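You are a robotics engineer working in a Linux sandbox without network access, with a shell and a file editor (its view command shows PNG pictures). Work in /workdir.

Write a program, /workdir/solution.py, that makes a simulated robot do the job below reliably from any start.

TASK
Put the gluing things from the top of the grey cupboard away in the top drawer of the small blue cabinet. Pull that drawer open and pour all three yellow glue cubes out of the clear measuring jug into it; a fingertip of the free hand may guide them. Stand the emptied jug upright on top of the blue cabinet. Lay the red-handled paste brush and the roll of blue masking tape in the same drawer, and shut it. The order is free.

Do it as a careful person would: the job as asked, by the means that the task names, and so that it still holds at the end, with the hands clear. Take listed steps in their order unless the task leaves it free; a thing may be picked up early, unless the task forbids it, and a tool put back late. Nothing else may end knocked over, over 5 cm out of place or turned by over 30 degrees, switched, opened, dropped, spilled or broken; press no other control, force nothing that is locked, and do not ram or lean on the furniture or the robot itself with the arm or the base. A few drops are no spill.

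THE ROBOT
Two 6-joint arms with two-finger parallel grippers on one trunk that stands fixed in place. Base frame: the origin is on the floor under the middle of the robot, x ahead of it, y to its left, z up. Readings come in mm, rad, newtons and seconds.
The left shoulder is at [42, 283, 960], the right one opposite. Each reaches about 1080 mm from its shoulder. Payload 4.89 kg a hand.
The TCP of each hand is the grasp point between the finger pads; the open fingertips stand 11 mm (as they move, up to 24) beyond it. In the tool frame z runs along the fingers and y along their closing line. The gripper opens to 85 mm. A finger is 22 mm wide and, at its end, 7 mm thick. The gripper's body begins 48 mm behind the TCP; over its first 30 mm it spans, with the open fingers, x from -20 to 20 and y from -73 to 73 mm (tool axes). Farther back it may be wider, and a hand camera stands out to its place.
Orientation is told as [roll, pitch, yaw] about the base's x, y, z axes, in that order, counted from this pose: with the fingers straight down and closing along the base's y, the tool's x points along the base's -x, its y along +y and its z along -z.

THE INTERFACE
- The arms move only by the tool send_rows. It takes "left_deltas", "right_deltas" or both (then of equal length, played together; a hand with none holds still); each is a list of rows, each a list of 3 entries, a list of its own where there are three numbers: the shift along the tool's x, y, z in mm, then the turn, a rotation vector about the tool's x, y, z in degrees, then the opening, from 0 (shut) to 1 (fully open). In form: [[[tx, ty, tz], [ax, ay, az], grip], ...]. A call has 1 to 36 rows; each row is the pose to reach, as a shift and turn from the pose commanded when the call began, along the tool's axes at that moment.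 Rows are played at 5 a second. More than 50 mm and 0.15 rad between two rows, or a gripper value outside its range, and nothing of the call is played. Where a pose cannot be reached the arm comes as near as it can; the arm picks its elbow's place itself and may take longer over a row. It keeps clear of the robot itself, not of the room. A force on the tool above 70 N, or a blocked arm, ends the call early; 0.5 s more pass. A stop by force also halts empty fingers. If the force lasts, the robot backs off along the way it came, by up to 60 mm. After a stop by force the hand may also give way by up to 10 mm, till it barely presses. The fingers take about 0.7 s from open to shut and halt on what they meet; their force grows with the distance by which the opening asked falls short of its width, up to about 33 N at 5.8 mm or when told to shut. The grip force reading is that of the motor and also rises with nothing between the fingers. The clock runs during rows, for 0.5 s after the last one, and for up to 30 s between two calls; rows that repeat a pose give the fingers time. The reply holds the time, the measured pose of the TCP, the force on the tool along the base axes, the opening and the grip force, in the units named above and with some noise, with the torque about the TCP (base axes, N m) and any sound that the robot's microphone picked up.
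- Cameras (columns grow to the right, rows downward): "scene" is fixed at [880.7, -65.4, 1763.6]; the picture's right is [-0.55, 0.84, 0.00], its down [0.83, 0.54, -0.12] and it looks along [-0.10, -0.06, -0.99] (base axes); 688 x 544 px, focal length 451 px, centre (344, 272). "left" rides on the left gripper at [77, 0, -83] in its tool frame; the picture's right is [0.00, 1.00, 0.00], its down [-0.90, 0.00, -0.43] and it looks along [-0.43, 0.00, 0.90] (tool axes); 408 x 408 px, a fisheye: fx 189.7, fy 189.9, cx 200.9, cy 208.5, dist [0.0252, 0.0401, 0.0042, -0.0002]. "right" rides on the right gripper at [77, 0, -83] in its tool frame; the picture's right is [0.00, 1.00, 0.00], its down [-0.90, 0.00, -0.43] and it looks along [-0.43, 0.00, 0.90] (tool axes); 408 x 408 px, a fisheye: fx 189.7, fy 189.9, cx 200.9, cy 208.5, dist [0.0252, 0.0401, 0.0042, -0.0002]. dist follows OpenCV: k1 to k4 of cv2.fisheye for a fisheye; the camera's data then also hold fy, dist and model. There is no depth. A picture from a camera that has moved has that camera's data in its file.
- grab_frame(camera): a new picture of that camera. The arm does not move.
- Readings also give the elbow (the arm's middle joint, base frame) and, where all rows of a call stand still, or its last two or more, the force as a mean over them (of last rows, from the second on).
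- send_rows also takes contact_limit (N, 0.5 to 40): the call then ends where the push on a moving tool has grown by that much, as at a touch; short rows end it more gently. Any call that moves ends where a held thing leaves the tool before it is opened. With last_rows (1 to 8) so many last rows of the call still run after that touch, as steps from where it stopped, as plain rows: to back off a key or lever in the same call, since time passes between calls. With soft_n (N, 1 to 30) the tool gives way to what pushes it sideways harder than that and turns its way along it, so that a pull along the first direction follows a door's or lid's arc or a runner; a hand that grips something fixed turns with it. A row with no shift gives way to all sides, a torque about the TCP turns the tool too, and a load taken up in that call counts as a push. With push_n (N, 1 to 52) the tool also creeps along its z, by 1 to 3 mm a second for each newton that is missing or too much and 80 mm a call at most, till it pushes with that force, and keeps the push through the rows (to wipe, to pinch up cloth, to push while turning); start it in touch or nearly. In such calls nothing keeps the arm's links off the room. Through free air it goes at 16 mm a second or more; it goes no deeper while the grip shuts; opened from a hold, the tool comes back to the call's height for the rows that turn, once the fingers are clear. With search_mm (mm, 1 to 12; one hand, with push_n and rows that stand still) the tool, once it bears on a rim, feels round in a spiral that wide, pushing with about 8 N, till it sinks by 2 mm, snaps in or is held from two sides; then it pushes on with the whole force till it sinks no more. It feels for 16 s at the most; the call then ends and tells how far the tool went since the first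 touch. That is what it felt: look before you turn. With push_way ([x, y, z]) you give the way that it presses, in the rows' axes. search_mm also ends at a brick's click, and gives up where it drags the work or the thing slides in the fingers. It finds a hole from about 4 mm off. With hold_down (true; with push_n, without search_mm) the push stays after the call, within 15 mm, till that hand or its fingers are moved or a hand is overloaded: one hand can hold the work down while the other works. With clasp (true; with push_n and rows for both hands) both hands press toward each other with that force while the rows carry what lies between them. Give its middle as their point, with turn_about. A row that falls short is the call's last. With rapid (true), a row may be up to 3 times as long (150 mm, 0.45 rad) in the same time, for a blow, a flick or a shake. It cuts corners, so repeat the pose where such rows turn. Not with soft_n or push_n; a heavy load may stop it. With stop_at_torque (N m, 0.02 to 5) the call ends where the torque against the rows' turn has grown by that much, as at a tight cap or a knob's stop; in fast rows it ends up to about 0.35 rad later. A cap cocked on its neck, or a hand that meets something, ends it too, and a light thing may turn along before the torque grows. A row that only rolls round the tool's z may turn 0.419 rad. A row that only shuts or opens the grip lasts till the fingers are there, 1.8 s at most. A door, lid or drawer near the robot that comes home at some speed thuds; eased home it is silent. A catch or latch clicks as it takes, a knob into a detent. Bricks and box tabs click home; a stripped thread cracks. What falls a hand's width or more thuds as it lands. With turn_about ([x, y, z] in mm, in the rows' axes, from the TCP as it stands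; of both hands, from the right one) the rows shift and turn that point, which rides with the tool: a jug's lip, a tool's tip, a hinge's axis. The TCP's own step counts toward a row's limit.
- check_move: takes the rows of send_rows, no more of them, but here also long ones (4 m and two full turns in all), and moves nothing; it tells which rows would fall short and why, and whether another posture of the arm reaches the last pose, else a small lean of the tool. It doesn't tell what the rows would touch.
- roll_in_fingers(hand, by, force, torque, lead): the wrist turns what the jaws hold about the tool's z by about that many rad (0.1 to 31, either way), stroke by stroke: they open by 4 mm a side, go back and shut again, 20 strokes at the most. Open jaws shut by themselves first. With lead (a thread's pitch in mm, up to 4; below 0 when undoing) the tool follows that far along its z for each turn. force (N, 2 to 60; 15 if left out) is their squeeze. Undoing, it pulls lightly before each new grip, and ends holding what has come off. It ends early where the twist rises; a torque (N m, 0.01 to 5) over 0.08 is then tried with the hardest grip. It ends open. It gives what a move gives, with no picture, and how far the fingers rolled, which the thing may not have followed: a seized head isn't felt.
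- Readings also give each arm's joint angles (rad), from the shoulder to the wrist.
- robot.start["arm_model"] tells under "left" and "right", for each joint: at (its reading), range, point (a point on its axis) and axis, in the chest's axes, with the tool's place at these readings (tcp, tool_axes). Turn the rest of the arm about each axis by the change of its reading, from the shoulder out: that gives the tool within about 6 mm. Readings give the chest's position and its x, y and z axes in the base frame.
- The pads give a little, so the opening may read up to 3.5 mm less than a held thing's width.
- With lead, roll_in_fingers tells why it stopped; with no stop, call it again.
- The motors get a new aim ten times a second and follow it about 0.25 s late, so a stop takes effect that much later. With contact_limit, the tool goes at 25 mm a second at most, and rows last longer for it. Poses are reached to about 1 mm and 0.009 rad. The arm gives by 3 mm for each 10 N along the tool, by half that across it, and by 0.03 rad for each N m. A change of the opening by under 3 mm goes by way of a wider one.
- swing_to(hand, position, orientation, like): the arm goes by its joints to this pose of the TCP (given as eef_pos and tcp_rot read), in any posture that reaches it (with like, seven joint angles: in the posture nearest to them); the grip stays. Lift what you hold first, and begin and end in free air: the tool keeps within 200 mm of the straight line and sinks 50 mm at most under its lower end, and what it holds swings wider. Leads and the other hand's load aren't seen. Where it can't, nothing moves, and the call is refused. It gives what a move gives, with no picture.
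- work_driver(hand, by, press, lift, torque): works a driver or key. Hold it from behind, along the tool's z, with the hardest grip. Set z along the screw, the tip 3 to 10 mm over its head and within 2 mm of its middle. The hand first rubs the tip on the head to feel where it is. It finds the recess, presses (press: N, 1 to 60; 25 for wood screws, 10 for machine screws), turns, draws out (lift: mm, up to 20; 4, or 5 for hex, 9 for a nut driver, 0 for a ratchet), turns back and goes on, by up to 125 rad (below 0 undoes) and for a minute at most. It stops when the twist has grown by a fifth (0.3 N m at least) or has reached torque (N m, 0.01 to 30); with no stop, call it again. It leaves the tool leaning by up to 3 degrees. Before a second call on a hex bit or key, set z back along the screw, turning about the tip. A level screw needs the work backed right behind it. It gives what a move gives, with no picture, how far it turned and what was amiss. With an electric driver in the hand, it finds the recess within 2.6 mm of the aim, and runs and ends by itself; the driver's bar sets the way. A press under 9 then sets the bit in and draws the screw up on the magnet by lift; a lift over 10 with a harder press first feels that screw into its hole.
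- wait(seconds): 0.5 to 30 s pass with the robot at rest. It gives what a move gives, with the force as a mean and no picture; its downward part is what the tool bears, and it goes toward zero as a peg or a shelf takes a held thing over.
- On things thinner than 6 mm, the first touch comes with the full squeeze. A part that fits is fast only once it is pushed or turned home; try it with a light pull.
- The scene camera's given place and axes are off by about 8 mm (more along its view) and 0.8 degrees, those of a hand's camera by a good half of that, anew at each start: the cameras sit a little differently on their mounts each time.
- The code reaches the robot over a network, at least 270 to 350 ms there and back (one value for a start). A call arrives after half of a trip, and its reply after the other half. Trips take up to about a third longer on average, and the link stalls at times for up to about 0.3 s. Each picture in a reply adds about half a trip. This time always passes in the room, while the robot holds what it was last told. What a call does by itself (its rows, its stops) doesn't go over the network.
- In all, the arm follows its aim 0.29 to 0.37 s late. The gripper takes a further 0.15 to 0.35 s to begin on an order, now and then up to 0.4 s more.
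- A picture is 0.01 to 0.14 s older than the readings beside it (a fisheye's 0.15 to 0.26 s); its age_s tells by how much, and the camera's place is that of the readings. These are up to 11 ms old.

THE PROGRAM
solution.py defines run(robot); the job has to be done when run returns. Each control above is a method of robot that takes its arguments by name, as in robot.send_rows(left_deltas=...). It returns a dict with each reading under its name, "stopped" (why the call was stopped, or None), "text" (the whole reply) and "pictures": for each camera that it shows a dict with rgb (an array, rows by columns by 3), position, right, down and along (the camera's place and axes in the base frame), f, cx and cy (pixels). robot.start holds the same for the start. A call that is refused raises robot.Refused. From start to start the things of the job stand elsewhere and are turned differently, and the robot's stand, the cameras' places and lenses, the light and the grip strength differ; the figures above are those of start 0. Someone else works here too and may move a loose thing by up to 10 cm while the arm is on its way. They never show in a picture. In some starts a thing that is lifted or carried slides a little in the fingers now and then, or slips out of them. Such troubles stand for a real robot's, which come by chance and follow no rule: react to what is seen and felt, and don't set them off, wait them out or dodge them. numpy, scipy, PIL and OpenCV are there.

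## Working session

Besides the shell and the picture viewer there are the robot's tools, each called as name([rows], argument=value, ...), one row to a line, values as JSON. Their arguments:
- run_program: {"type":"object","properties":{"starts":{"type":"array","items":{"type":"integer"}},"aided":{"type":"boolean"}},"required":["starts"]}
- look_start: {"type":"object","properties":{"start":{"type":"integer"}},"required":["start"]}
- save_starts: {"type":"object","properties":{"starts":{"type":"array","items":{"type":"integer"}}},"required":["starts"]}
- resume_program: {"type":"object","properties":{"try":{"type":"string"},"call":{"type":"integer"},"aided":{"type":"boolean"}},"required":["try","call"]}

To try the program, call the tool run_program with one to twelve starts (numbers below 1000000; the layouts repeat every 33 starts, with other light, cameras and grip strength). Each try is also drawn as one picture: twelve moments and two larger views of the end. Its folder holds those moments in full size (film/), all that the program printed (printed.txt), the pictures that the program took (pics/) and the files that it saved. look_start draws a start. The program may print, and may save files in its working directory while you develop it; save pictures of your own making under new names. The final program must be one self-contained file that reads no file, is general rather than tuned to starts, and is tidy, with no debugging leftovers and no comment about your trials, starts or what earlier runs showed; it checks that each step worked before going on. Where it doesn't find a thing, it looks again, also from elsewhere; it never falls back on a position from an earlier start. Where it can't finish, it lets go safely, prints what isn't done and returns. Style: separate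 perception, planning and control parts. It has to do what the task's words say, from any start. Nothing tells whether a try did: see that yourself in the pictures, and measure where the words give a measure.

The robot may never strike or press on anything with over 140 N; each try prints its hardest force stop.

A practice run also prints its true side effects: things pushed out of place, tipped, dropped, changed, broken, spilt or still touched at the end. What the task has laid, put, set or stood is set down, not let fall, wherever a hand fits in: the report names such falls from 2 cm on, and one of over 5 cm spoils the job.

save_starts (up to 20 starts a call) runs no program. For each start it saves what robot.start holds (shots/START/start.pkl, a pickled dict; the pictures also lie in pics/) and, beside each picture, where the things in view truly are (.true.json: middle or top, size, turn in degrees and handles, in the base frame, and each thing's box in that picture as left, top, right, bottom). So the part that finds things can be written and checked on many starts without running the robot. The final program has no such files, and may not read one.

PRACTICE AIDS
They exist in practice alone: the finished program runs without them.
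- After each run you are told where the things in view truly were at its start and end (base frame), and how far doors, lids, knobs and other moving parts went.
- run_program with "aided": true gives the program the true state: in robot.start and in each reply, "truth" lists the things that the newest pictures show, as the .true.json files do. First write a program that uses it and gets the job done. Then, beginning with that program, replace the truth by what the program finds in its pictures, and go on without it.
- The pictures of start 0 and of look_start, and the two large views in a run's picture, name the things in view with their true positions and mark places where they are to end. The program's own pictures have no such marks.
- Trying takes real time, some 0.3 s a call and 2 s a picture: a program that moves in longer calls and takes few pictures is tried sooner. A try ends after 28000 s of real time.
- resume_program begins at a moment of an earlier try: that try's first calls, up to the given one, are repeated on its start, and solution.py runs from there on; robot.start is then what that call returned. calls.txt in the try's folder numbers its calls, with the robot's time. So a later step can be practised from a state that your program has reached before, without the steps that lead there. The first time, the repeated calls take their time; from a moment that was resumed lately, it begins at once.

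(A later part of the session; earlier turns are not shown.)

run_program(starts=[348,349,352,353,359,362,345,356,354,335,361,355])

```text
start 348: the program ran to its end; ended at 448 s after 119 calls; force stops 0; side effects: none; picture: runs/014_start348/film.png
truly, at the start (base frame, mm): top drawer middle [763.0, 70.0, 537.0], slid to 0.0 (shut 0.0, open 315.0); measuring jug middle [770.0, -361.0, 872.0], turned -90.0 degrees; jelly glue cube middle [758.0, -326.0, 816.0], turned 90.0 degrees; jelly glue cube middle [758.0, -366.0, 816.0], turned 90.0 degrees; jelly glue cube middle [794.0, -346.0, 816.0], turned 90.0 degrees; drawer cabinet top top [845.0, 70.0, 620.0], turned -90.0 degrees; paste brush middle [832.0, -609.0, 808.0], turned -60.0 degrees; masking tape middle [975.0, -392.0, 812.0], turned -2.0 degrees
truly, at the end (base frame, mm): top drawer middle [763.0, 70.0, 537.0], slid to -0.0 (shut 0.0, open 315.0); measuring jug middle [845.0, 76.0, 692.0], turned -95.0 degrees; jelly glue cube middle [694.0, 109.0, 531.0], turned -167.0 degrees; jelly glue cube middle [696.0, 146.0, 538.0], turned 45.0 degrees; jelly glue cube middle [740.0, 124.0, 531.0], turned 154.0 degrees; drawer cabinet top top [845.0, 70.0, 620.0], turned -90.0 degrees
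truly, parts that move: top drawer slides from 0 (shut) to 315 (open) mm: 0 at the start, 0 to 298.9 on the way, -0 at the end; second drawer slides from 0 (shut) to 315 (open) mm: 0 at the start, 0 to 0 on the way, 0 at the end; third drawer slides from 0 (shut) to 315 (open) mm: 0 at the start, 0 to 0 on the way, 0 at the end; fourth drawer slides from 0 (shut) to 315 (open) mm: 0 at the start, 0 to 0 on the way, 0 at the end; left low cupboard door turns from 0 (shut) to 108 (open) degrees: 0 at the start, 0 to 0 on the way, 0 at the end; fifth drawer slides from 0 (shut) to 315 (open) mm: 0 at the start, 0 to 0 on the way, 0 at the end
The job is done.

start 349: the program ran to its end; ended at 424 s after 115 calls; force stops 0; side effects: none; picture: runs/014_start349/film.png
truly, at the start (base frame, mm): top drawer middle [763.0, -30.0, 537.0], slid to 0.0 (shut 0.0, open 315.0); measuring jug middle [821.0, -414.0, 872.0], turned -90.0 degrees; jelly glue cube middle [809.0, -380.0, 816.0], turned 90.0 degrees; jelly glue cube middle [809.0, -420.0, 816.0], turned 90.0 degrees; jelly glue cube middle [845.0, -400.0, 816.0], turned 90.0 degrees; drawer cabinet top top [845.0, -30.0, 620.0], turned -90.0 degrees; paste brush middle [790.0, -858.0, 808.0], turned -80.0 degrees; masking tape middle [972.0, -504.0, 812.0], turned -4.0 degrees
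truly, at the end (base frame, mm): top drawer middle [763.0, -30.0, 537.0], slid to -0.0 (shut 0.0, open 315.0); measuring jug middle [839.0, -45.0, 692.0], turned -106.0 degrees; drawer cabinet top top [845.0, -30.0, 620.0], turned -90.0 degrees
truly, parts that move: top drawer slides from 0 (shut) to 315 (open) mm: 0 at the start, 0 to 302.2 on the way, -0 at the end; second drawer slides from 0 (shut) to 315 (open) mm: 0 at the start, 0 to 0 on the way, 0 at the end; third drawer slides from 0 (shut) to 315 (open) mm: 0 at the start, 0 to 0 on the way, 0 at the end; fourth drawer slides from 0 (shut) to 315 (open) mm: 0 at the start, 0 to 0 on the way, 0 at the end; left low cupboard door turns from 0 (shut) to 108 (open) degrees: 0 at the start, 0 to 0 on the way, 0 at the end; fifth drawer slides from 0 (shut) to 315 (open) mm: 0 at the start, 0 to 0 on the way, 0 at the end; right low cupboard door turns from 0 (shut) to 108 (open) degrees: 0 at the start, 0 to 0 on the way, 0 at the end
The job is done.

start 352: the program ran to its end; ended at 465 s after 122 calls; force stops 0; side effects: none; picture: runs/014_start352/film.png
truly, at the start (base frame, mm): top drawer middle [813.0, 170.0, 537.0], slid to 0.0 (shut 0.0, open 315.0); measuring jug middle [820.0, -170.0, 872.0], turned -90.0 degrees; jelly glue cube middle [808.0, -135.0, 816.0], turned 90.0 degrees; jelly glue cube middle [808.0, -175.0, 816.0], turned 90.0 degrees; jelly glue cube middle [844.0, -155.0, 816.0], turned 90.0 degrees; drawer cabinet top top [895.0, 170.0, 620.0], turned -90.0 degrees; paste brush middle [775.0, -424.0, 808.0], turned 4.0 degrees; masking tape middle [980.0, -259.0, 812.0], turned -151.0 degrees
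truly, at the end (base frame, mm): top drawer middle [813.0, 170.0, 537.0], slid to -0.0 (shut 0.0, open 315.0); measuring jug middle [966.0, 161.0, 692.0], turned -84.0 degrees; drawer cabinet top top [895.0, 170.0, 620.0], turned -90.0 degrees
truly, parts that move: top drawer slides from 0 (shut) to 315 (open) mm: 0 at the start, 0 to 304 on the way, -0 at the end; second drawer slides from 0 (shut) to 315 (open) mm: 0 at the start, 0 to 0 on the way, 0 at the end; third drawer slides from 0 (shut) to 315 (open) mm: 0 at the start, 0 to 0 on the way, 0 at the end; fourth drawer slides from 0 (shut) to 315 (open) mm: 0 at the start, 0 to 0 on the way, 0 at the end; left low cupboard door turns from 0 (shut) to 108 (open) degrees: 0 at the start, 0 to 0 on the way, 0 at the end; fifth drawer slides from 0 (shut) to 315 (open) mm: 0 at the start, 0 to 0 on the way, 0 at the end
The job is done.

start 353: the program ran to its end; ended at 427 s after 114 calls; force stops 0; side effects: none; picture: runs/014_start353/film.png
truly, at the start (base frame, mm): top drawer middle [813.0, 220.0, 537.0], slid to 0.0 (shut 0.0, open 315.0); measuring jug middle [772.0, -164.0, 872.0], turned -90.0 degrees; jelly glue cube middle [760.0, -130.0, 816.0], turned 90.0 degrees; jelly glue cube middle [760.0, -170.0, 816.0], turned 90.0 degrees; jelly glue cube middle [796.0, -150.0, 816.0], turned 90.0 degrees; drawer cabinet top top [895.0, 220.0, 620.0], turned -90.0 degrees; paste brush middle [860.0, -511.0, 808.0], turned 11.0 degrees; masking tape middle [910.0, -287.0, 812.0], turned -173.0 degrees
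truly, at the end (base frame, mm): top drawer middle [813.0, 220.0, 537.0], slid to -0.0 (shut 0.0, open 315.0); measuring jug middle [869.0, 185.0, 692.0], turned -85.0 degrees; jelly glue cube middle [786.0, 226.0, 527.0], turned -76.0 degrees; jelly glue cube middle [738.0, 290.0, 527.0], turned 118.0 degrees; jelly glue cube middle [777.0, 287.0, 527.0], turned 87.0 degrees; drawer cabinet top top [895.0, 220.0, 620.0], turned -90.0 degrees; paste brush middle [845.0, 180.0, 524.0], turned 12.0 degrees; masking tape middle [849.0, 261.0, 540.0], turned -156.0 degrees
truly, parts that move: top drawer slides from 0 (shut) to 315 (open) mm: 0 at the start, 0 to 297.6 on the way, -0 at the end; second drawer slides from 0 (shut) to 315 (open) mm: 0 at the start, 0 to 0 on the way, 0 at the end; left low cupboard door turns from 0 (shut) to 108 (open) degrees: 0 at the start, 0 to 0 on the way, 0 at the end; third drawer slides from 0 (shut) to 315 (open) mm: 0 at the start, 0 to 0 on the way, 0 at the end; fourth drawer slides from 0 (shut) to 315 (open) mm: 0 at the start, 0 to 0 on the way, 0 at the end; fifth drawer slides from 0 (shut) to 315 (open) mm: 0 at the start, 0 to 0 on the way, 0 at the end; right low cupboard door turns from 0 (shut) to 108 (open) degrees: 0 at the start, 0 to 0 on the way, 0 at the end
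The job is done.

start 359: the program ran to its end; ended at 462 s after 124 calls; force stops 0; side effects: none; picture: runs/014_start359/film.png
truly, at the start (base frame, mm): top drawer middle [813.0, 170.0, 537.0], slid to 0.0 (shut 0.0, open 315.0); measuring jug middle [820.0, -172.0, 872.0], turned -90.0 degrees; jelly glue cube middle [808.0, -137.0, 816.0], turned 90.0 degrees; jelly glue cube middle [808.0, -177.0, 816.0], turned 90.0 degrees; jelly glue cube middle [844.0, -157.0, 816.0], turned 90.0 degrees; drawer cabinet top top [895.0, 170.0, 620.0], turned -90.0 degrees; paste brush middle [802.0, -403.0, 808.0], turned -97.0 degrees; masking tape middle [966.0, -370.0, 812.0], turned -163.0 degrees
truly, at the end (base frame, mm): top drawer middle [813.0, 170.0, 537.0], slid to -0.0 (shut 0.0, open 315.0); measuring jug middle [894.0, 158.0, 692.0], turned -84.0 degrees; drawer cabinet top top [895.0, 170.0, 620.0], turned -90.0 degrees
truly, parts that move: top drawer slides from 0 (shut) to 315 (open) mm: 0 at the start, 0 to 302.1 on the way, -0 at the end; second drawer slides from 0 (shut) to 315 (open) mm: 0 at the start, 0 to 0 on the way, 0 at the end; third drawer slides from 0 (shut) to 315 (open) mm: 0 at the start, 0 to 0 on the way, 0 at the end; fourth drawer slides from 0 (shut) to 315 (open) mm: 0 at the start, 0 to 0 on the way, 0 at the end; left low cupboard door turns from 0 (shut) to 108 (open) degrees: 0 at the start, 0 to 0 on the way, 0 at the end; fifth drawer slides from 0 (shut) to 315 (open) mm: 0 at the start, 0 to 0 on the way, 0 at the end
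The job is done.

start 362: the program ran to its end; ended at 674 s after 134 calls; force stops 0; side effects: none; picture: runs/014_start362/film.png
truly, at the start (base frame, mm): top drawer middle [863.0, 220.0, 537.0], slid to 0.0 (shut 0.0, open 315.0); measuring jug middle [835.0, -165.0, 872.0], turned -90.0 degrees; jelly glue cube middle [823.0, -130.0, 816.0], turned 90.0 degrees; jelly glue cube middle [823.0, -170.0, 816.0], turned 90.0 degrees; jelly glue cube middle [859.0, -150.0, 816.0], turned 90.0 degrees; drawer cabinet top top [945.0, 220.0, 620.0], turned -90.0 degrees; paste brush middle [1011.0, -462.0, 808.0], turned -153.0 degrees; masking tape middle [1035.0, -198.0, 812.0], turned -130.0 degrees
truly, at the end (base frame, mm): top drawer middle [863.0, 220.0, 537.0], slid to -0.0 (shut 0.0, open 315.0); measuring jug middle [898.0, 187.0, 692.0], turned -83.0 degrees; jelly glue cube middle [815.0, 277.0, 531.0], turned 151.0 degrees; jelly glue cube middle [787.0, 298.0, 531.0], turned 84.0 degrees; jelly glue cube middle [843.0, 295.0, 531.0], turned -171.0 degrees; drawer cabinet top top [945.0, 220.0, 620.0], turned -90.0 degrees; paste brush middle [1039.0, -379.0, 808.0], turned -160.0 degrees
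truly, parts that move: top drawer slides from 0 (shut) to 315 (open) mm: 0 at the start, 0 to 299.6 on the way, -0 at the end; second drawer slides from 0 (shut) to 315 (open) mm: 0 at the start, 0 to 0 on the way, 0 at the end; third drawer slides from 0 (shut) to 315 (open) mm: 0 at the start, 0 to 0 on the way, 0 at the end; fourth drawer slides from 0 (shut) to 315 (open) mm: 0 at the start, 0 to 0 on the way, 0 at the end; left low cupboard door turns from 0 (shut) to 108 (open) degrees: 0 at the start, 0 to 0 on the way, 0 at the end; fifth drawer slides from 0 (shut) to 315 (open) mm: 0 at the start, 0 to 0 on the way, 0 at the end
Setback: the brush is no longer where it was.
Setback: no way to set the brush down was found.
Setback: no way to move the brush was found.
Setback: no way to move the brush was found.
Setback: no way to move the brush was found.
Setback: no way to move the brush was found.
Setback: no way to move the brush was found.
Setback: no way to move the brush was found.
Setback: no way to move the brush was found.
Setback: no way to move the brush was found.
Setback: no way to move the brush was found.
Setback: no way to move the brush was found.
Not done: laying the brush in the drawer.

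start 345: the program ran to its end; ended at 530 s after 130 calls; force stops 0; side effects: none; picture: runs/014_start345/film.png
truly, at the start (base frame, mm): top drawer middle [962.0, 370.0, 537.0], slid to 0.0 (shut 0.0, open 315.0); measuring jug middle [970.0, 23.0, 872.0], turned -90.0 degrees; jelly glue cube middle [958.0, 57.0, 816.0], turned 90.0 degrees; jelly glue cube middle [958.0, 17.0, 816.0], turned 90.0 degrees; jelly glue cube middle [994.0, 37.0, 816.0], turned 90.0 degrees; drawer cabinet top top [1045.0, 370.0, 620.0], turned -90.0 degrees; paste brush middle [1041.0, -350.0, 808.0], turned 0.0 degrees; masking tape middle [1098.0, -208.0, 812.0], turned 20.0 degrees
truly, at the end (base frame, mm): top drawer middle [962.0, 370.0, 537.0], slid to -0.0 (shut 0.0, open 315.0); measuring jug middle [1035.0, 361.0, 692.0], turned -129.0 degrees; drawer cabinet top top [1045.0, 370.0, 620.0], turned -90.0 degrees
truly, parts that move: top drawer slides from 0 (shut) to 315 (open) mm: 0 at the start, 0 to 299.8 on the way, -0 at the end; second drawer slides from 0 (shut) to 315 (open) mm: 0 at the start, 0 to 0 on the way, 0 at the end; third drawer slides from 0 (shut) to 315 (open) mm: 0 at the start, 0 to 0 on the way, 0 at the end; fourth drawer slides from 0 (shut) to 315 (open) mm: 0 at the start, 0 to 0 on the way, 0 at the end; left low cupboard door turns from 0 (shut) to 108 (open) degrees: 0 at the start, 0 to 0 on the way, 0 at the end; fifth drawer slides from 0 (shut) to 315 (open) mm: 0 at the start, 0 to 0 on the way, 0 at the end
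The job is done.

start 356: the program ran to its end; ended at 474 s after 119 calls; force stops 0; side effects: none; picture: runs/014_start356/film.png
truly, at the start (base frame, mm): top drawer middle [631.0, 306.0, 537.0], slid to 0.0 (shut 0.0, open 315.0); measuring jug middle [886.0, 62.0, 872.0], turned -45.0 degrees; jelly glue cube middle [853.0, 78.0, 816.0], turned 135.0 degrees; jelly glue cube middle [881.0, 49.0, 816.0], turned 135.0 degrees; jelly glue cube middle [892.0, 89.0, 816.0], turned 135.0 degrees; drawer cabinet top top [689.0, 364.0, 620.0], turned -45.0 degrees; paste brush middle [1029.0, -111.0, 808.0], turned -180.0 degrees; masking tape middle [995.0, 241.0, 812.0], turned 178.0 degrees
truly, at the end (base frame, mm): top drawer middle [631.0, 306.0, 537.0], slid to -0.0 (shut 0.0, open 315.0); measuring jug middle [692.0, 347.0, 692.0], turned -50.0 degrees; drawer cabinet top top [689.0, 364.0, 620.0], turned -45.0 degrees
truly, parts that move: top drawer slides from 0 (shut) to 315 (open) mm: 0 at the start, 0 to 298.8 on the way, -0 at the end; second drawer slides from 0 (shut) to 315 (open) mm: 0 at the start, 0 to 0 on the way, 0 at the end; third drawer slides from 0 (shut) to 315 (open) mm: 0 at the start, 0 to 0 on the way, 0 at the end; left low cupboard door turns from 0 (shut) to 108 (open) degrees: 0 at the start, 0 to 0 on the way, -0 at the end; fourth drawer slides from 0 (shut) to 315 (open) mm: 0 at the start, 0 to 0 on the way, 0 at the end; fifth drawer slides from 0 (shut) to 315 (open) mm: 0 at the start, 0 to 0 on the way, 0 at the end
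The job is done.

start 354: the program ran to its end; ended at 534 s after 141 calls; force stops 0; side effects: none; picture: runs/014_start354/film.png
truly, at the start (base frame, mm): top drawer middle [663.0, 170.0, 537.0], slid to 0.0 (shut 0.0, open 315.0); measuring jug middle [670.0, -178.0, 872.0], turned -90.0 degrees; jelly glue cube middle [658.0, -143.0, 816.0], turned 90.0 degrees; jelly glue cube middle [658.0, -183.0, 816.0], turned 90.0 degrees; jelly glue cube middle [694.0, -163.0, 816.0], turned 90.0 degrees; drawer cabinet top top [745.0, 170.0, 620.0], turned -90.0 degrees; paste brush middle [625.0, -374.0, 808.0], turned 31.0 degrees; masking tape middle [841.0, -157.0, 812.0], turned 136.0 degrees
truly, at the end (base frame, mm): top drawer middle [663.0, 170.0, 537.0], slid to -0.0 (shut 0.0, open 315.0); measuring jug middle [737.0, 184.0, 692.0], turned 141.0 degrees; jelly glue cube middle [630.0, 147.0, 527.0], turned -170.0 degrees; jelly glue cube middle [596.0, 113.0, 531.0], turned -9.0 degrees; drawer cabinet top top [745.0, 170.0, 620.0], turned -90.0 degrees; paste brush middle [680.0, 173.0, 524.0], turned -43.0 degrees; masking tape middle [779.0, 197.0, 528.0], turned 45.0 degrees
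truly, parts that move: top drawer slides from 0 (shut) to 315 (open) mm: 0 at the start, 0 to 305.7 on the way, -0 at the end; second drawer slides from 0 (shut) to 315 (open) mm: 0 at the start, 0 to 0 on the way, 0 at the end; third drawer slides from 0 (shut) to 315 (open) mm: 0 at the start, 0 to 0 on the way, 0 at the end; fourth drawer slides from 0 (shut) to 315 (open) mm: 0 at the start, 0 to 0 on the way, 0 at the end; left low cupboard door turns from 0 (shut) to 108 (open) degrees: 0 at the start, 0 to 0 on the way, 0 at the end; fifth drawer slides from 0 (shut) to 315 (open) mm: 0 at the start, 0 to 0 on the way, 0 at the end
The job is done.

start 335: the program ran to its end; ended at 175 s after 61 calls; force stops 6, the hardest at 109 N; side effects: none; picture: runs/014_start335/film.png
truly, at the start (base frame, mm): top drawer middle [713.0, 120.0, 537.0], slid to 0.0 (shut 0.0, open 315.0); measuring jug middle [720.0, -317.0, 872.0], turned -90.0 degrees; jelly glue cube middle [708.0, -282.0, 816.0], turned 90.0 degrees; jelly glue cube middle [708.0, -322.0, 816.0], turned 90.0 degrees; jelly glue cube middle [744.0, -302.0, 816.0], turned 90.0 degrees; drawer cabinet top top [795.0, 120.0, 620.0], turned -90.0 degrees; paste brush middle [677.0, -625.0, 808.0], turned 49.0 degrees; masking tape middle [882.0, -452.0, 812.0], turned -97.0 degrees
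truly, at the end (base frame, mm): top drawer middle [713.0, 120.0, 537.0], slid to 0.0 (shut 0.0, open 315.0); measuring jug middle [720.0, -317.0, 872.0], turned -90.0 degrees; jelly glue cube middle [708.0, -282.0, 816.0], turned 90.0 degrees; jelly glue cube middle [708.0, -322.0, 816.0], turned 90.0 degrees; jelly glue cube middle [744.0, -302.0, 816.0], turned 90.0 degrees; drawer cabinet top top [795.0, 120.0, 620.0], turned -90.0 degrees; paste brush middle [677.0, -625.0, 808.0], turned 49.0 degrees; masking tape middle [882.0, -452.0, 812.0], turned -97.0 degrees
truly, parts that move: top drawer slides from 0 (shut) to 315 (open) mm: 0 at the start, 0 to 0 on the way, 0 at the end; second drawer slides from 0 (shut) to 315 (open) mm: 0 at the start, 0 to 0 on the way, 0 at the end; left low cupboard door turns from 0 (shut) to 108 (open) degrees: -0 at the start, -0 to -0 on the way, -0 at the end
Setback: the left arm did not get there: stopped in row 14 (left hand): the force on the tool passed its limit at 92 N (the readings are from after the stop); the commanded pose is now the measured one.
Setback: the left arm did not get there: stopped in row 14 (left hand): the force on the tool passed its limit at 89 N (the readings are from after the stop); the commanded pose is now the measured one.
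Setback: the left arm did not get there: stopped in row 14 (left hand): the force on the tool passed its limit at 100 N (the readings are from after the stop); the commanded pose is now the measured one.
Setback: the left arm did not get there: stopped in row 14 (left hand): the force on the tool passed its limit at 98 N (the readings are from after the stop); the commanded pose is now the measured one.
Setback: the left arm did not get there: stopped in row 14 (left hand): the force on the tool passed its limit at 109 N (the readings are from after the stop); the commanded pose is now the measured one.
Setback: the left arm did not get there: stopped in row 14 (left hand): the force on the tool passed its limit at 92 N (the readings are from after the stop); the commanded pose is now the measured one.
Not done: opening the drawer, and so all the rest.

start 361: the program ran to its end; ended at 494 s after 140 calls; force stops 0; side effects: none; picture: runs/014_start361/film.png
truly, at the start (base frame, mm): top drawer middle [730.0, -348.0, 537.0], slid to 0.0 (shut 0.0, open 315.0); measuring jug middle [484.0, -646.0, 872.0], turned -135.0 degrees; jelly glue cube middle [500.0, -613.0, 816.0], turned 45.0 degrees; jelly glue cube middle [472.0, -641.0, 816.0], turned 45.0 degrees; jelly glue cube middle [511.0, -653.0, 816.0], turned 45.0 degrees; drawer cabinet top top [788.0, -407.0, 620.0], turned -135.0 degrees; paste brush middle [257.0, -789.0, 808.0], turned 113.0 degrees; masking tape middle [595.0, -788.0, 812.0], turned -99.0 degrees
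truly, at the end (base frame, mm): top drawer middle [730.0, -348.0, 537.0], slid to -0.0 (shut 0.0, open 315.0); measuring jug middle [791.0, -391.0, 692.0], turned 74.0 degrees; jelly glue cube middle [775.0, -478.0, 527.0], turned -80.0 degrees; jelly glue cube middle [802.0, -521.0, 531.0], turned 142.0 degrees; jelly glue cube middle [694.0, -423.0, 527.0], turned -160.0 degrees; drawer cabinet top top [788.0, -407.0, 620.0], turned -135.0 degrees; masking tape middle [731.0, -298.0, 528.0], turned -118.0 degrees
truly, parts that move: top drawer slides from 0 (shut) to 315 (open) mm: 0 at the start, 0 to 300.3 on the way, -0 at the end; second drawer slides from 0 (shut) to 315 (open) mm: 0 at the start, 0 to 0 on the way, 0 at the end; third drawer slides from 0 (shut) to 315 (open) mm: 0 at the start, 0 to 0 on the way, 0 at the end; fourth drawer slides from 0 (shut) to 315 (open) mm: 0 at the start, 0 to 0 on the way, 0 at the end; left low cupboard door turns from 0 (shut) to 108 (open) degrees: 0 at the start, 0 to 0 on the way, 0 at the end; fifth drawer slides from 0 (shut) to 315 (open) mm: 0 at the start, 0 to 0 on the way, 0 at the end; right low cupboard door turns from 0 (shut) to 108 (open) degrees: 0 at the start, 0 to 0 on the way, 0 at the end
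Setback: the brush is no longer where it was.
The job is done.

start 355: the program ran to its end; ended at 224 s after 66 calls; force stops 0; side effects: none; picture: runs/014_start355/film.png
truly, at the start (base frame, mm): top drawer middle [765.0, -454.0, 537.0], slid to 0.0 (shut 0.0, open 315.0); measuring jug middle [527.0, -760.0, 872.0], turned -135.0 degrees; jelly glue cube middle [543.0, -727.0, 816.0], turned 45.0 degrees; jelly glue cube middle [515.0, -755.0, 816.0], turned 45.0 degrees; jelly glue cube middle [554.0, -767.0, 816.0], turned 45.0 degrees; drawer cabinet top top [824.0, -513.0, 620.0], turned -135.0 degrees; paste brush middle [370.0, -825.0, 808.0], turned -29.0 degrees; masking tape middle [471.0, -1039.0, 812.0], turned -101.0 degrees
truly, at the end (base frame, mm): top drawer middle [765.0, -454.0, 537.0], slid to 0.6 (shut 0.0, open 315.0); measuring jug middle [527.0, -760.0, 872.0], turned -135.0 degrees; jelly glue cube middle [543.0, -727.0, 816.0], turned 45.0 degrees; jelly glue cube middle [515.0, -755.0, 816.0], turned 45.0 degrees; jelly glue cube middle [554.0, -767.0, 816.0], turned 45.0 degrees; drawer cabinet top top [824.0, -513.0, 620.0], turned -135.0 degrees; paste brush middle [370.0, -825.0, 808.0], turned -29.0 degrees; masking tape middle [471.0, -1039.0, 812.0], turned -101.0 degrees
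truly, parts that move: top drawer slides from 0 (shut) to 315 (open) mm: 0 at the start, 0 to 3.8 on the way, 0.6 at the end; second drawer slides from 0 (shut) to 315 (open) mm: 0 at the start, 0 to 0 on the way, 0 at the end; third drawer slides from 0 (shut) to 315 (open) mm: 0 at the start, 0 to 0 on the way, 0 at the end; left low cupboard door turns from 0 (shut) to 108 (open) degrees: 0 at the start, 0 to 0 on the way, 0 at the end; fourth drawer slides from 0 (shut) to 315 (open) mm: 0 at the start, 0 to 0 on the way, 0 at the end; fifth drawer slides from 0 (shut) to 315 (open) mm: 0 at the start, 0 to 0 on the way, 0 at the end
Setback: the drawer's bar was missed.
Setback: the drawer did not come open.
Setback: the drawer's bar was missed.
Setback: the drawer's bar was missed.
Setback: the drawer did not come open.
Setback: the drawer did not come open.
Not done: opening the drawer, and so all the rest.
```

View /workdir/runs/014_start335/film.png

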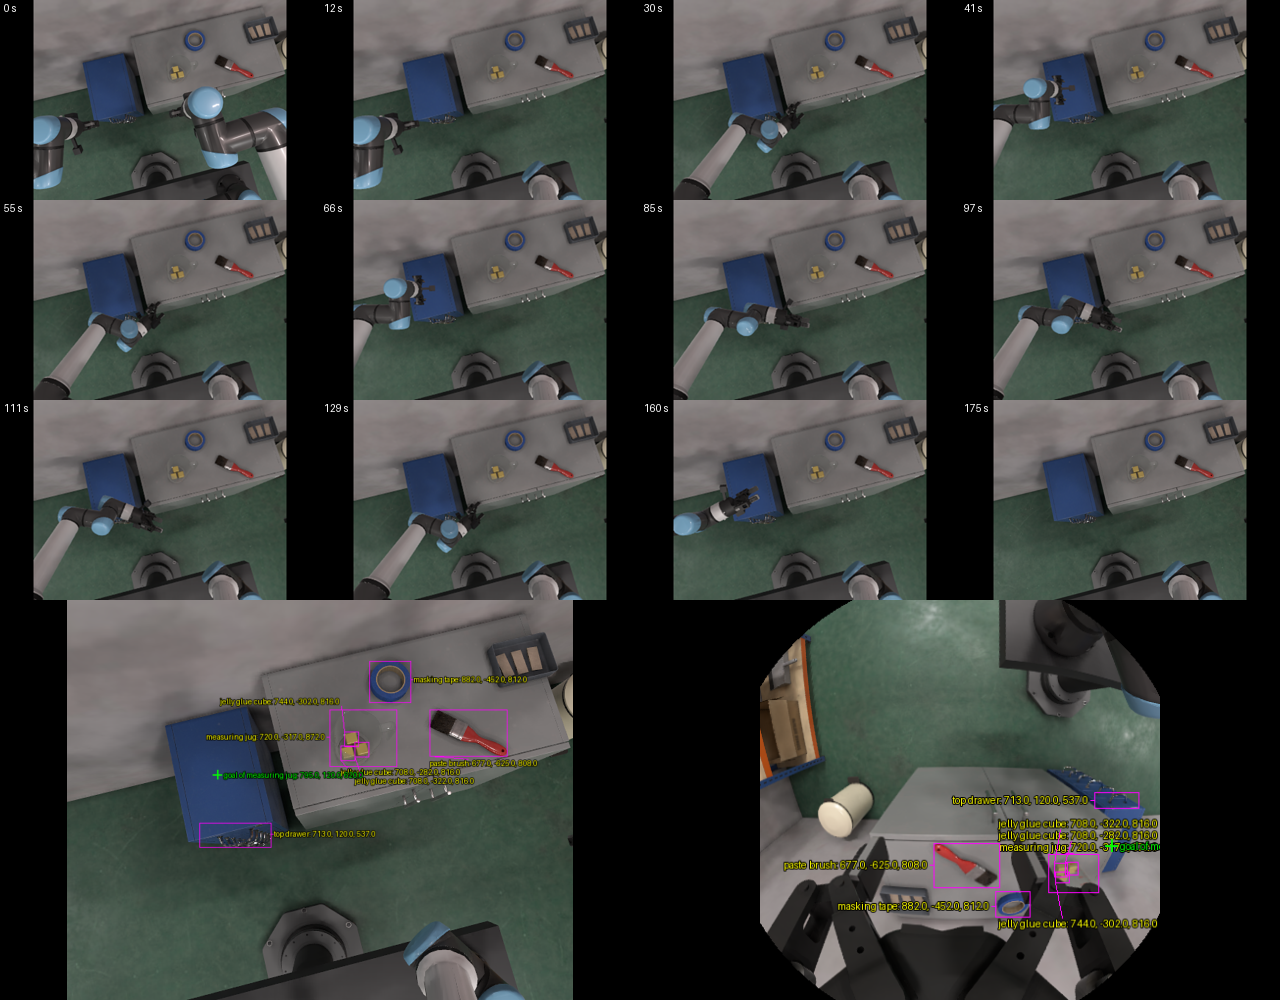

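View /workdir/runs/014_start355/film.png

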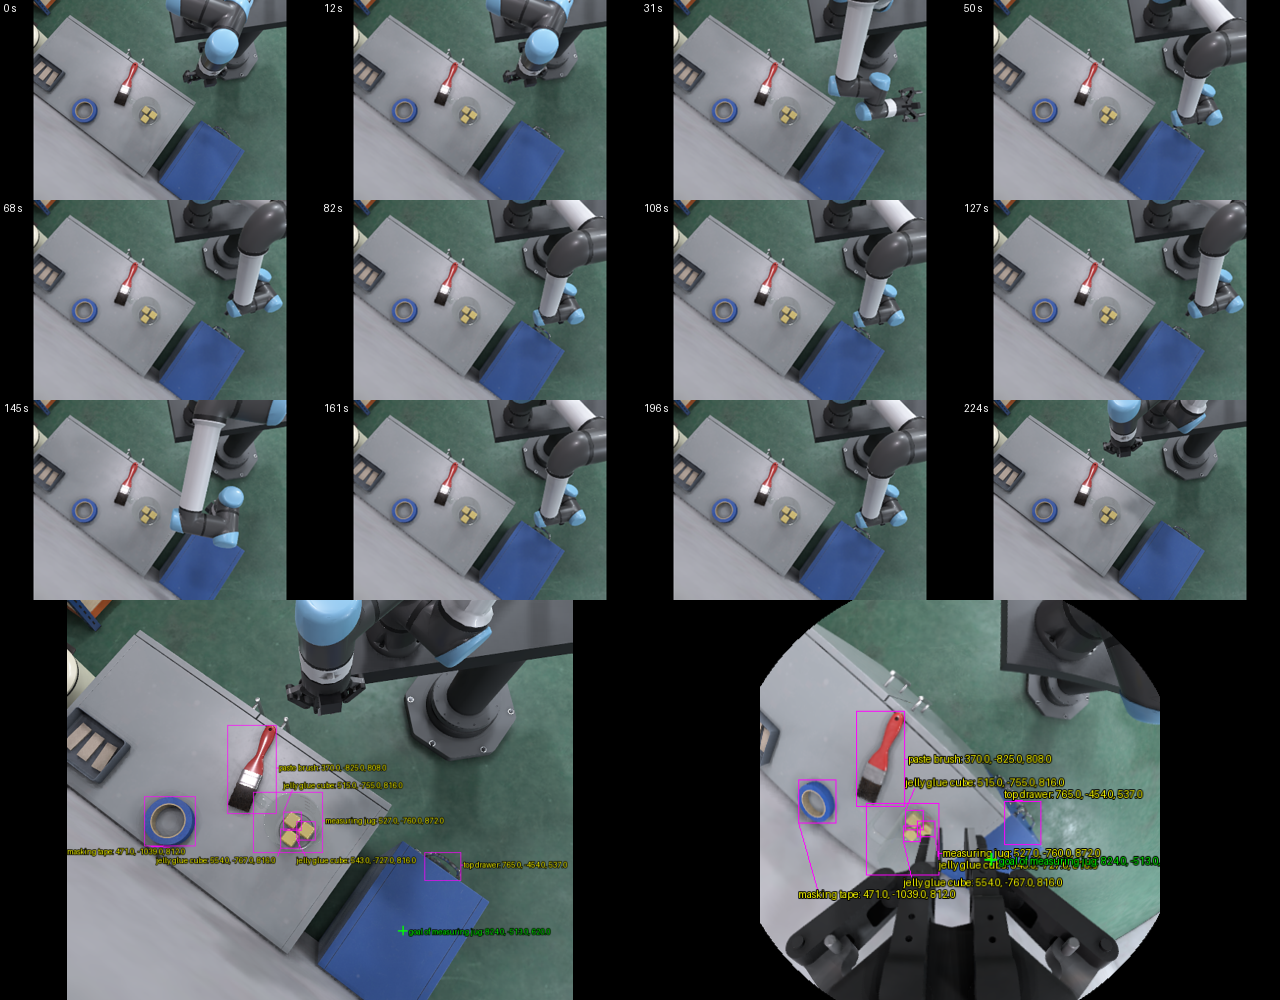

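```bash
cd /workdir; for s in 335 355; do head -22 runs/014_start$s/calls.txt | tr '\n' ';' | cut -c1-900; echo; ls runs/014_start$s/pics | tr '\n' ' '; echo; done; cat runs/014_start335/pics/$(ls runs/014_start335/pics | grep json | head -2 | tail -1)
```

```text
1 0.3 s grab_frame;2 0.8 s grab_frame;3 1.4 s grab_frame;4 11.6 s send_rows;5 16.7 s send_rows;6 17.1 s grab_frame;7 23.0 s send_rows;8 24.6 s swing_to;9 26.2 s swing_to;10 29.9 s send_rows;11 33.6 s send_rows;12 35.2 s swing_to;13 36.8 s swing_to;14 41.3 s send_rows;15 41.6 s grab_frame;16 47.8 s send_rows;17 49.4 s swing_to;18 51.0 s swing_to;19 54.7 s send_rows;20 58.3 s send_rows;21 59.9 s swing_to;22 61.5 s swing_to;

000_left.json 000_left.png 000_right.json 000_right.png 000_scene.json 000_scene.png 001_scene.json 001_scene.png 002_left.json 002_left.png 003_right.json 003_right.png 007_left.json 007_left.png 021_left.json 021_left.png 034_left.json 034_left.png 047_left.json 047_left.png 059_left.json 059_left.png 071_left.json 071_left.png 
1 0.2 s grab_frame;2 0.7 s grab_frame;3 1.2 s grab_frame;4 11.4 s send_rows;5 18.2 s send_rows;6 24.0 s send_rows;7 24.4 s grab_frame;8 31.0 s send_rows;9 32.5 s swing_to;10 34.0 s swing_to;11 41.8 s send_rows;12 43.7 s send_rows;13 49.4 s send_rows;14 51.3 s send_rows;15 53.5 s send_rows;16 60.2 s send_rows;17 60.6 s grab_frame;18 68.3 s send_rows;19 70.0 s send_rows;20 75.6 s send_rows;21 77.3 s send_rows;22 79.9 s send_rows;

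000_left.json 000_left.png 000_right.json 000_right.png 000_scene.json 000_scene.png 001_scene.json 001_scene.png 002_left.json 002_left.png 003_right.json 003_right.png 010_right.json 010_right.png 024_right.json 024_right.png 037_right.json 037_right.png 039_right.json 039_right.png 049_right.json 049_right.png 059_right.json 059_right.png 071_right.json 071_right.png 073_right.json 073_right.png 084_right.json 084_right.png 
{"position": [419.8, -260.3, 1181.7], "right": [-0.0, 1.0, 0.0008], "down": [0.9021, -0.0003, 0.4317], "along": [0.4317, 0.0007, -0.9021], "f": 189.7, "cx": 200.9, "cy": 208.5, "fy": 189.9, "dist": [0.0252, 0.0401, 0.0042, -0.0002], "model": "fisheye", "age_s": 0.226}
```

save_starts(starts=[335,355,362])

```text
shots/335: start.pkl, pics/000_scene.true.json, pics/000_right.true.json, pics/000_left.true.json
shots/355: start.pkl, pics/000_scene.true.json, pics/000_right.true.json, pics/000_left.true.json
shots/362: start.pkl, pics/000_scene.true.json, pics/000_right.true.json, pics/000_left.true.json
```

```bash
cd /workdir; ls runs | tail -15; ls runs/014_start335 runs/014_start335/pics; cat runs/014_start335/calls.txt | head -40; cat runs/014_start335/printed.txt
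```

```text
013_start4
013_start7
013_start9
014_start335
014_start345
014_start348
014_start349
014_start352
014_start353
014_start354
014_start355
014_start356
014_start359
014_start361
014_start362
runs/014_start335:
calls.txt
film
film.png
pics
printed.txt
solution.py

runs/014_start335/pics:
000_left.json
000_left.png
000_right.json
000_right.png
000_scene.json
000_scene.png
001_scene.json
001_scene.png
002_left.json
002_left.png
003_right.json
003_right.png
007_left.json
007_left.png
021_left.json
021_left.png
034_left.json
034_left.png
047_left.json
047_left.png
059_left.json
059_left.png
071_left.json
071_left.png
1 0.3 s grab_frame
2 0.8 s grab_frame
3 1.4 s grab_frame
4 11.6 s send_rows
5 16.7 s send_rows
6 17.1 s grab_frame
7 23.0 s send_rows
8 24.6 s swing_to
9 26.2 s swing_to
10 29.9 s send_rows
11 33.6 s send_rows
12 35.2 s swing_to
13 36.8 s swing_to
14 41.3 s send_rows
15 41.6 s grab_frame
16 47.8 s send_rows
17 49.4 s swing_to
18 51.0 s swing_to
19 54.7 s send_rows
20 58.3 s send_rows
21 59.9 s swing_to
22 61.5 s swing_to
23 66.2 s send_rows
24 66.5 s grab_frame
25 72.8 s send_rows
26 74.4 s swing_to
27 76.0 s swing_to
28 79.7 s send_rows
29 83.2 s send_rows
30 84.9 s swing_to
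31 86.5 s swing_to
32 90.9 s send_rows
33 91.2 s grab_frame
34 97.2 s send_rows
35 98.8 s swing_to
36 100.3 s swing_to
37 104.0 s send_rows
38 107.5 s send_rows
39 109.2 s swing_to
40 110.8 s swing_to
Setback: the left arm did not get there: stopped in row 14 (left hand): the force on the tool passed its limit at 92 N (the readings are from after the stop); the commanded pose is now the measured one.
Setback: the left arm did not get there: stopped in row 14 (left hand): the force on the tool passed its limit at 89 N (the readings are from after the stop); the commanded pose is now the measured one.
Setback: the left arm did not get there: stopped in row 14 (left hand): the force on the tool passed its limit at 100 N (the readings are from after the stop); the commanded pose is now the measured one.
Setback: the left arm did not get there: stopped in row 14 (left hand): the force on the tool passed its limit at 98 N (the readings are from after the stop); the commanded pose is now the measured one.
Setback: the left arm did not get there: stopped in row 14 (left hand): the force on the tool passed its limit at 109 N (the readings are from after the stop); the commanded pose is now the measured one.
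Setback: the left arm did not get there: stopped in row 14 (left hand): the force on the tool passed its limit at 92 N (the readings are from after the stop); the commanded pose is now the measured one.
Not done: opening the drawer, and so all the rest.
```

```bash
cd /workdir; cat src/a_head.py; cat dev/lib.py
```

```text
"""Puts the gluing things away in the top drawer of the blue cabinet.

The parts are: geometry, perception (pictures to poses), planning (poses to
collision-free paths) and control (paths to robot calls, and the job itself).
Lengths are in mm, angles in rad, poses are 4x4 matrices in the base frame.
"""
import itertools
import math
from dataclasses import dataclass, field
from functools import cached_property

import cv2
import numpy as np
from scipy.sparse.csgraph import dijkstra
from scipy.spatial.transform import Rotation

DEG = math.pi / 180
HANDS = ("left", "right")

# Furniture. The cabinet's frame lies on the floor under its middle, x into it.
CABINET_DEPTH, CABINET_WIDTH, CABINET_TOP = 400.0, 280.0, 620.0
CABINET_FRONT = -CABINET_DEPTH / 2
CUPBOARD_TOP = 800.0
CUPBOARD_X, CUPBOARD_Y = (-220.0, 205.0), (-1028.0, -218.0)
WALL_X = 208.0

# The top drawer, shut, in the cabinet's frame.
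BAR_X, BAR_Z, BAR_THICKNESS = -240.0, 552.0, 12.0
PANEL_THICKNESS, PANEL_HALF_WIDTH, PANEL_BOTTOM, PANEL_TOP = 15.0, 117.0, 502.0, 596.0
DRAWER_FLOOR, DRAWER_RIM = 516.0, 575.0
DRAWER_HALF_WIDTH, DRAWER_LENGTH, DRAWER_FRONT_WALL = 99.0, 335.0, 22.0

# Loose things. Their frames lie in the middle of their foot.
TAPE_RADIUS, TAPE_CORE_RADIUS, TAPE_HOLE_RADIUS, TAPE_HEIGHT = 56.0, 41.0, 38.0, 25.0
# Brush: x runs from the handle to the bristles; (x, half width) along the handle.
BRUSH_HANDLE = ((-115, 0), (-111, 8.5), (-100, 13.5), (-83, 15), (-62, 13), (-38, 9.5),
                (-23, 12), (-3, 19.5), (14, 24.5))
BRUSH_END, BRUSH_HALF_WIDTH, BRUSH_HEIGHT = 111.0, 25.5, 17.0
# Jug: x runs from the handle to the spout.
JUG_HEIGHT, JUG_RIM_RADIUS, JUG_FOOT_RADIUS, JUG_LIP = 145.0, 60.0, 50.0, 76.0
JUG_TINT = 3.0
STRAP_X, STRAP_WIDTH, STRAP_THICKNESS, STRAP_BOTTOM, STRAP_TOP = -95.5, 22.0, 9.5, 32.0, 139.0
# The jug's red scale: (height, first and last azimuth in degrees) of its strokes and figures.
JUG_SCALE = ((53, 70, 78), (67.5, 70, 103), (82, 70, 78), (95.5, 70, 103), (109, 70, 78), (122, 70, 112))
CUBE_SIDE, CUBE_HEIGHT, CUBE_COUNT = 32.0, 24.0, 3
CLUTTER_HEIGHT = 50.0

# Gripper.
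FULL_OPENING, PAD_HALF_WIDTH = 85.0, 11.0


class Setback(Exception):
    """A step did not work out; the text tells which."""


# ======================================================================
# Geometry
# ======================================================================

def shift(x=0.0, y=0.0, z=0.0):
    """Translations; the arguments may be arrays."""
    x, y, z = np.broadcast_arrays(x, y, z)
    poses = np.tile(np.eye(4), x.shape + (1, 1))
    poses[..., :3, 3] = np.stack([x, y, z], -1)
    return poses


def turn(axis, angle):
    """Rotations about "x", "y" or "z"; the angle may be an array."""
    angle = np.asarray(angle, float)
    i, j = {"x": (1, 2), "y": (2, 0), "z": (0, 1)}[axis]
    poses = np.tile(np.eye(4), angle.shape + (1, 1))
    poses[..., i, i] = poses[..., j, j] = np.cos(angle)
    poses[..., j, i], poses[..., i, j] = np.sin(angle), -np.sin(angle)
    return poses


def level(x, y, z, yaw):
    """Upright poses."""
    return shift(x, y, z) @ turn("z", yaw)


def inverse(poses):
    return np.linalg.inv(poses)


def transform(poses, points):
    """Carries points (..., m, 3) from the frames poses (..., 4, 4) to the base."""
    return np.asarray(points, float) @ np.swapaxes(poses[..., :3, :3], -1, -2) + poses[..., None, :3, 3]


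def place_of(poses):
    return poses[..., :3, 3]


def yaw_of(poses):
    return np.arctan2(poses[..., 1, 0], poses[..., 0, 0])


def wrapped(angle):
    return (angle + math.pi) % (2 * math.pi) - math.pi


def unit(vectors):
    return vectors / (np.linalg.norm(vectors, axis=-1, keepdims=True) + 1e-9)


def dot(a, b):
    return (a * b).sum(-1)


def grid(*axes):
    """All combinations of the values given, one to a row."""
    return np.stack(np.meshgrid(*axes, indexing="ij"), -1).reshape(-1, len(axes)).astype(float)


def span(low, high, step):
    """Values from low to high, both included, at most step apart."""
    return np.linspace(low, high, max(1, math.ceil(abs(high - low) / step)) + 1)


def circle(radius, z, count):
    angles = np.arange(count) * 2 * math.pi / count
    return np.stack([radius * np.cos(angles), radius * np.sin(angles), np.full(count, z)], -1)


def gap(a, b):
    """Distance and angle between two poses."""
    angle = Rotation.from_matrix(a[:3, :3].T @ b[:3, :3]).magnitude()
    return float(np.linalg.norm(place_of(a) - place_of(b))), float(angle)


def nearest_pose(poses, pose):
    """The index of the pose that is most like the one given."""
    return int(np.argmin([distance + 200 * angle for distance, angle in (gap(other, pose) for other in poses)]))


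def straight(a, b, step, step_angle=0.1):
    """Poses on the straight way from a (left out) to b."""
    distance, angle = gap(a, b)
    count = max(1, math.ceil(distance / step), math.ceil(angle / step_angle))
    parts = np.arange(1, count + 1)[:, None] / count
    rotation = Rotation.from_matrix(a[:3, :3].T @ b[:3, :3]).as_rotvec()
    poses = np.tile(np.eye(4), (count, 1, 1))
    poses[:, :3, :3] = a[:3, :3] @ Rotation.from_rotvec(parts * rotation).as_matrix()
    poses[:, :3, 3] = place_of(a) + parts * (place_of(b) - place_of(a))
    return poses


def fingertip(width):
    """How far the fingertips stand beyond the TCP at this opening."""
    return math.sqrt(57.2 ** 2 - (width / 2 - 5.1) ** 2) - 32.3


FINGERS_DOWN = turn("y", math.pi)

import sys,glob,pickle,json,time,os
exec(open('/workdir/src/a_head.py').read()+open('/workdir/src/b_perception.py').read()+open('/workdir/src/c_planning.py').read())
np.set_printoptions(precision=2,suppress=True,linewidth=200)
_w=open('/workdir/dev/wrap.py').read(); exec(_w[_w.index('def _truth'):_w.index('def _who')])
def tool(d,h):
    T=np.eye(4); T[:3,:3]=Rotation.from_euler('xyz',d[h+'_tcp_rot']).as_matrix(); T[:3,3]=d[h+'_eef_pos']; return T@FINGERS_DOWN
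def load(f):
    d=pickle.load(open(f,'rb')); d['T']=_truth(d['truth']); d['f']=f; return d
def looks(pattern,who=''):
    for f in sorted(glob.glob(f'/workdir/runs/{pattern}/l*.pkl')):
        d=load(f)
        if who in d['who']: yield d
def sheet(ims,cols,out='/workdir/dev/m.png'):
    h=max(i.shape[0] for i in ims); w=max(i.shape[1] for i in ims); rows=-(-len(ims)//cols)
    S=np.zeros((rows*h,cols*w,3),np.uint8)
    for k,i in enumerate(ims):
        if i.ndim==2: i=np.repeat(np.clip(i*255,0,255).astype(np.uint8)[...,None],3,2)
        S[k//cols*h:k//cols*h+i.shape[0],k%cols*w:k%cols*w+i.shape[1]]=i
    cv2.imwrite(out,S[:,:,::-1])
def draw(cam,pts=None,scale=1,label='',gain=1,crop=None,color=(255,255,0)):
    im=cv2.resize(np.clip(cam.rgb*gain,0,255).astype(np.uint8),None,fx=scale,fy=scale,interpolation=cv2.INTER_CUBIC)
    if pts is not None:
        for u,v in (cam.project(pts)+0.5)*scale-0.5:
            if 0<=u<im.shape[1]-1 and 0<=v<im.shape[0]-1: im[int(round(v)),int(round(u))]=color
    if crop: im=im[int(crop[1]*scale):int(crop[3]*scale),int(crop[0]*scale):int(crop[2]*scale)].copy()
    cv2.putText(im,label,(3,12),0,0.42,(255,255,0),1); return im
def cam(d):
    if 'mount' in d: return Camera(d['pic'],d['mount'])
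    return Camera(d['pic'],pickle.load(open(os.path.dirname(d['f'])+'/cal.pk','rb'))[Calibration.CAMERAS.index(d['cam'])])
def rect(c,pose,xs,ys,z,res=0.5,gain=1,label=''):
    x,y=np.arange(*xs,res),np.arange(*ys,res); P=transform(pose,grid(x,y,[z])).reshape(len(x),len(y),3)
    im=np.clip(cv2.remap(c.rgb,c.project(P).astype(np.float32),None,cv2.INTER_CUBIC)*gain,0,255).astype(np.uint8)
    im=np.ascontiguousarray(im.transpose(1,0,2)[::-1]); cv2.putText(im,label,(3,12),0,0.42,(255,255,0),1); return im
def replay(run,verbose=False):
    """yields (look, camera, calibration) with the calibration as it would be then"""
    L=list(looks(run)); cal=Calibration(); cab=[d['T']['cab'] for d in L if 'cab' in d['T']][0]
    for d in L[1:3]: cal.add_pads(d['cam'],d['pic'],tool(d['last'],d['cam']))
    cal.first_guess=find_cabinet([cal.camera(d['cam'],d['pic']) for d in L[:3]])
    for d in L:
        t=time.time()
        if 'track' not in d['who'] and 'hand' not in d['who']:
            n=len(cal.sightings); cal.add_cabinet(d['cam'],d['pic'])
            if verbose and len(cal.sightings)>n: print('  ',d['f'][-8:-4],d['cam'],len(cal.sightings[-1].points),_err(cal.cabinet,cab),f'{time.time()-t:.1f}s',end=';')
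        yield d,cal.camera(d['cam'],d['pic']),cal
if __name__=='__main__':
    ds=[load(f'/workdir/runs/{sys.argv[1]}/l{int(n):03d}.pkl') for n in sys.argv[3:]]
    sheet([draw(Camera(d['pic']),label=d['f'][-8:-4]+d['who'][4:25]) for d in ds],int(sys.argv[2]))
```

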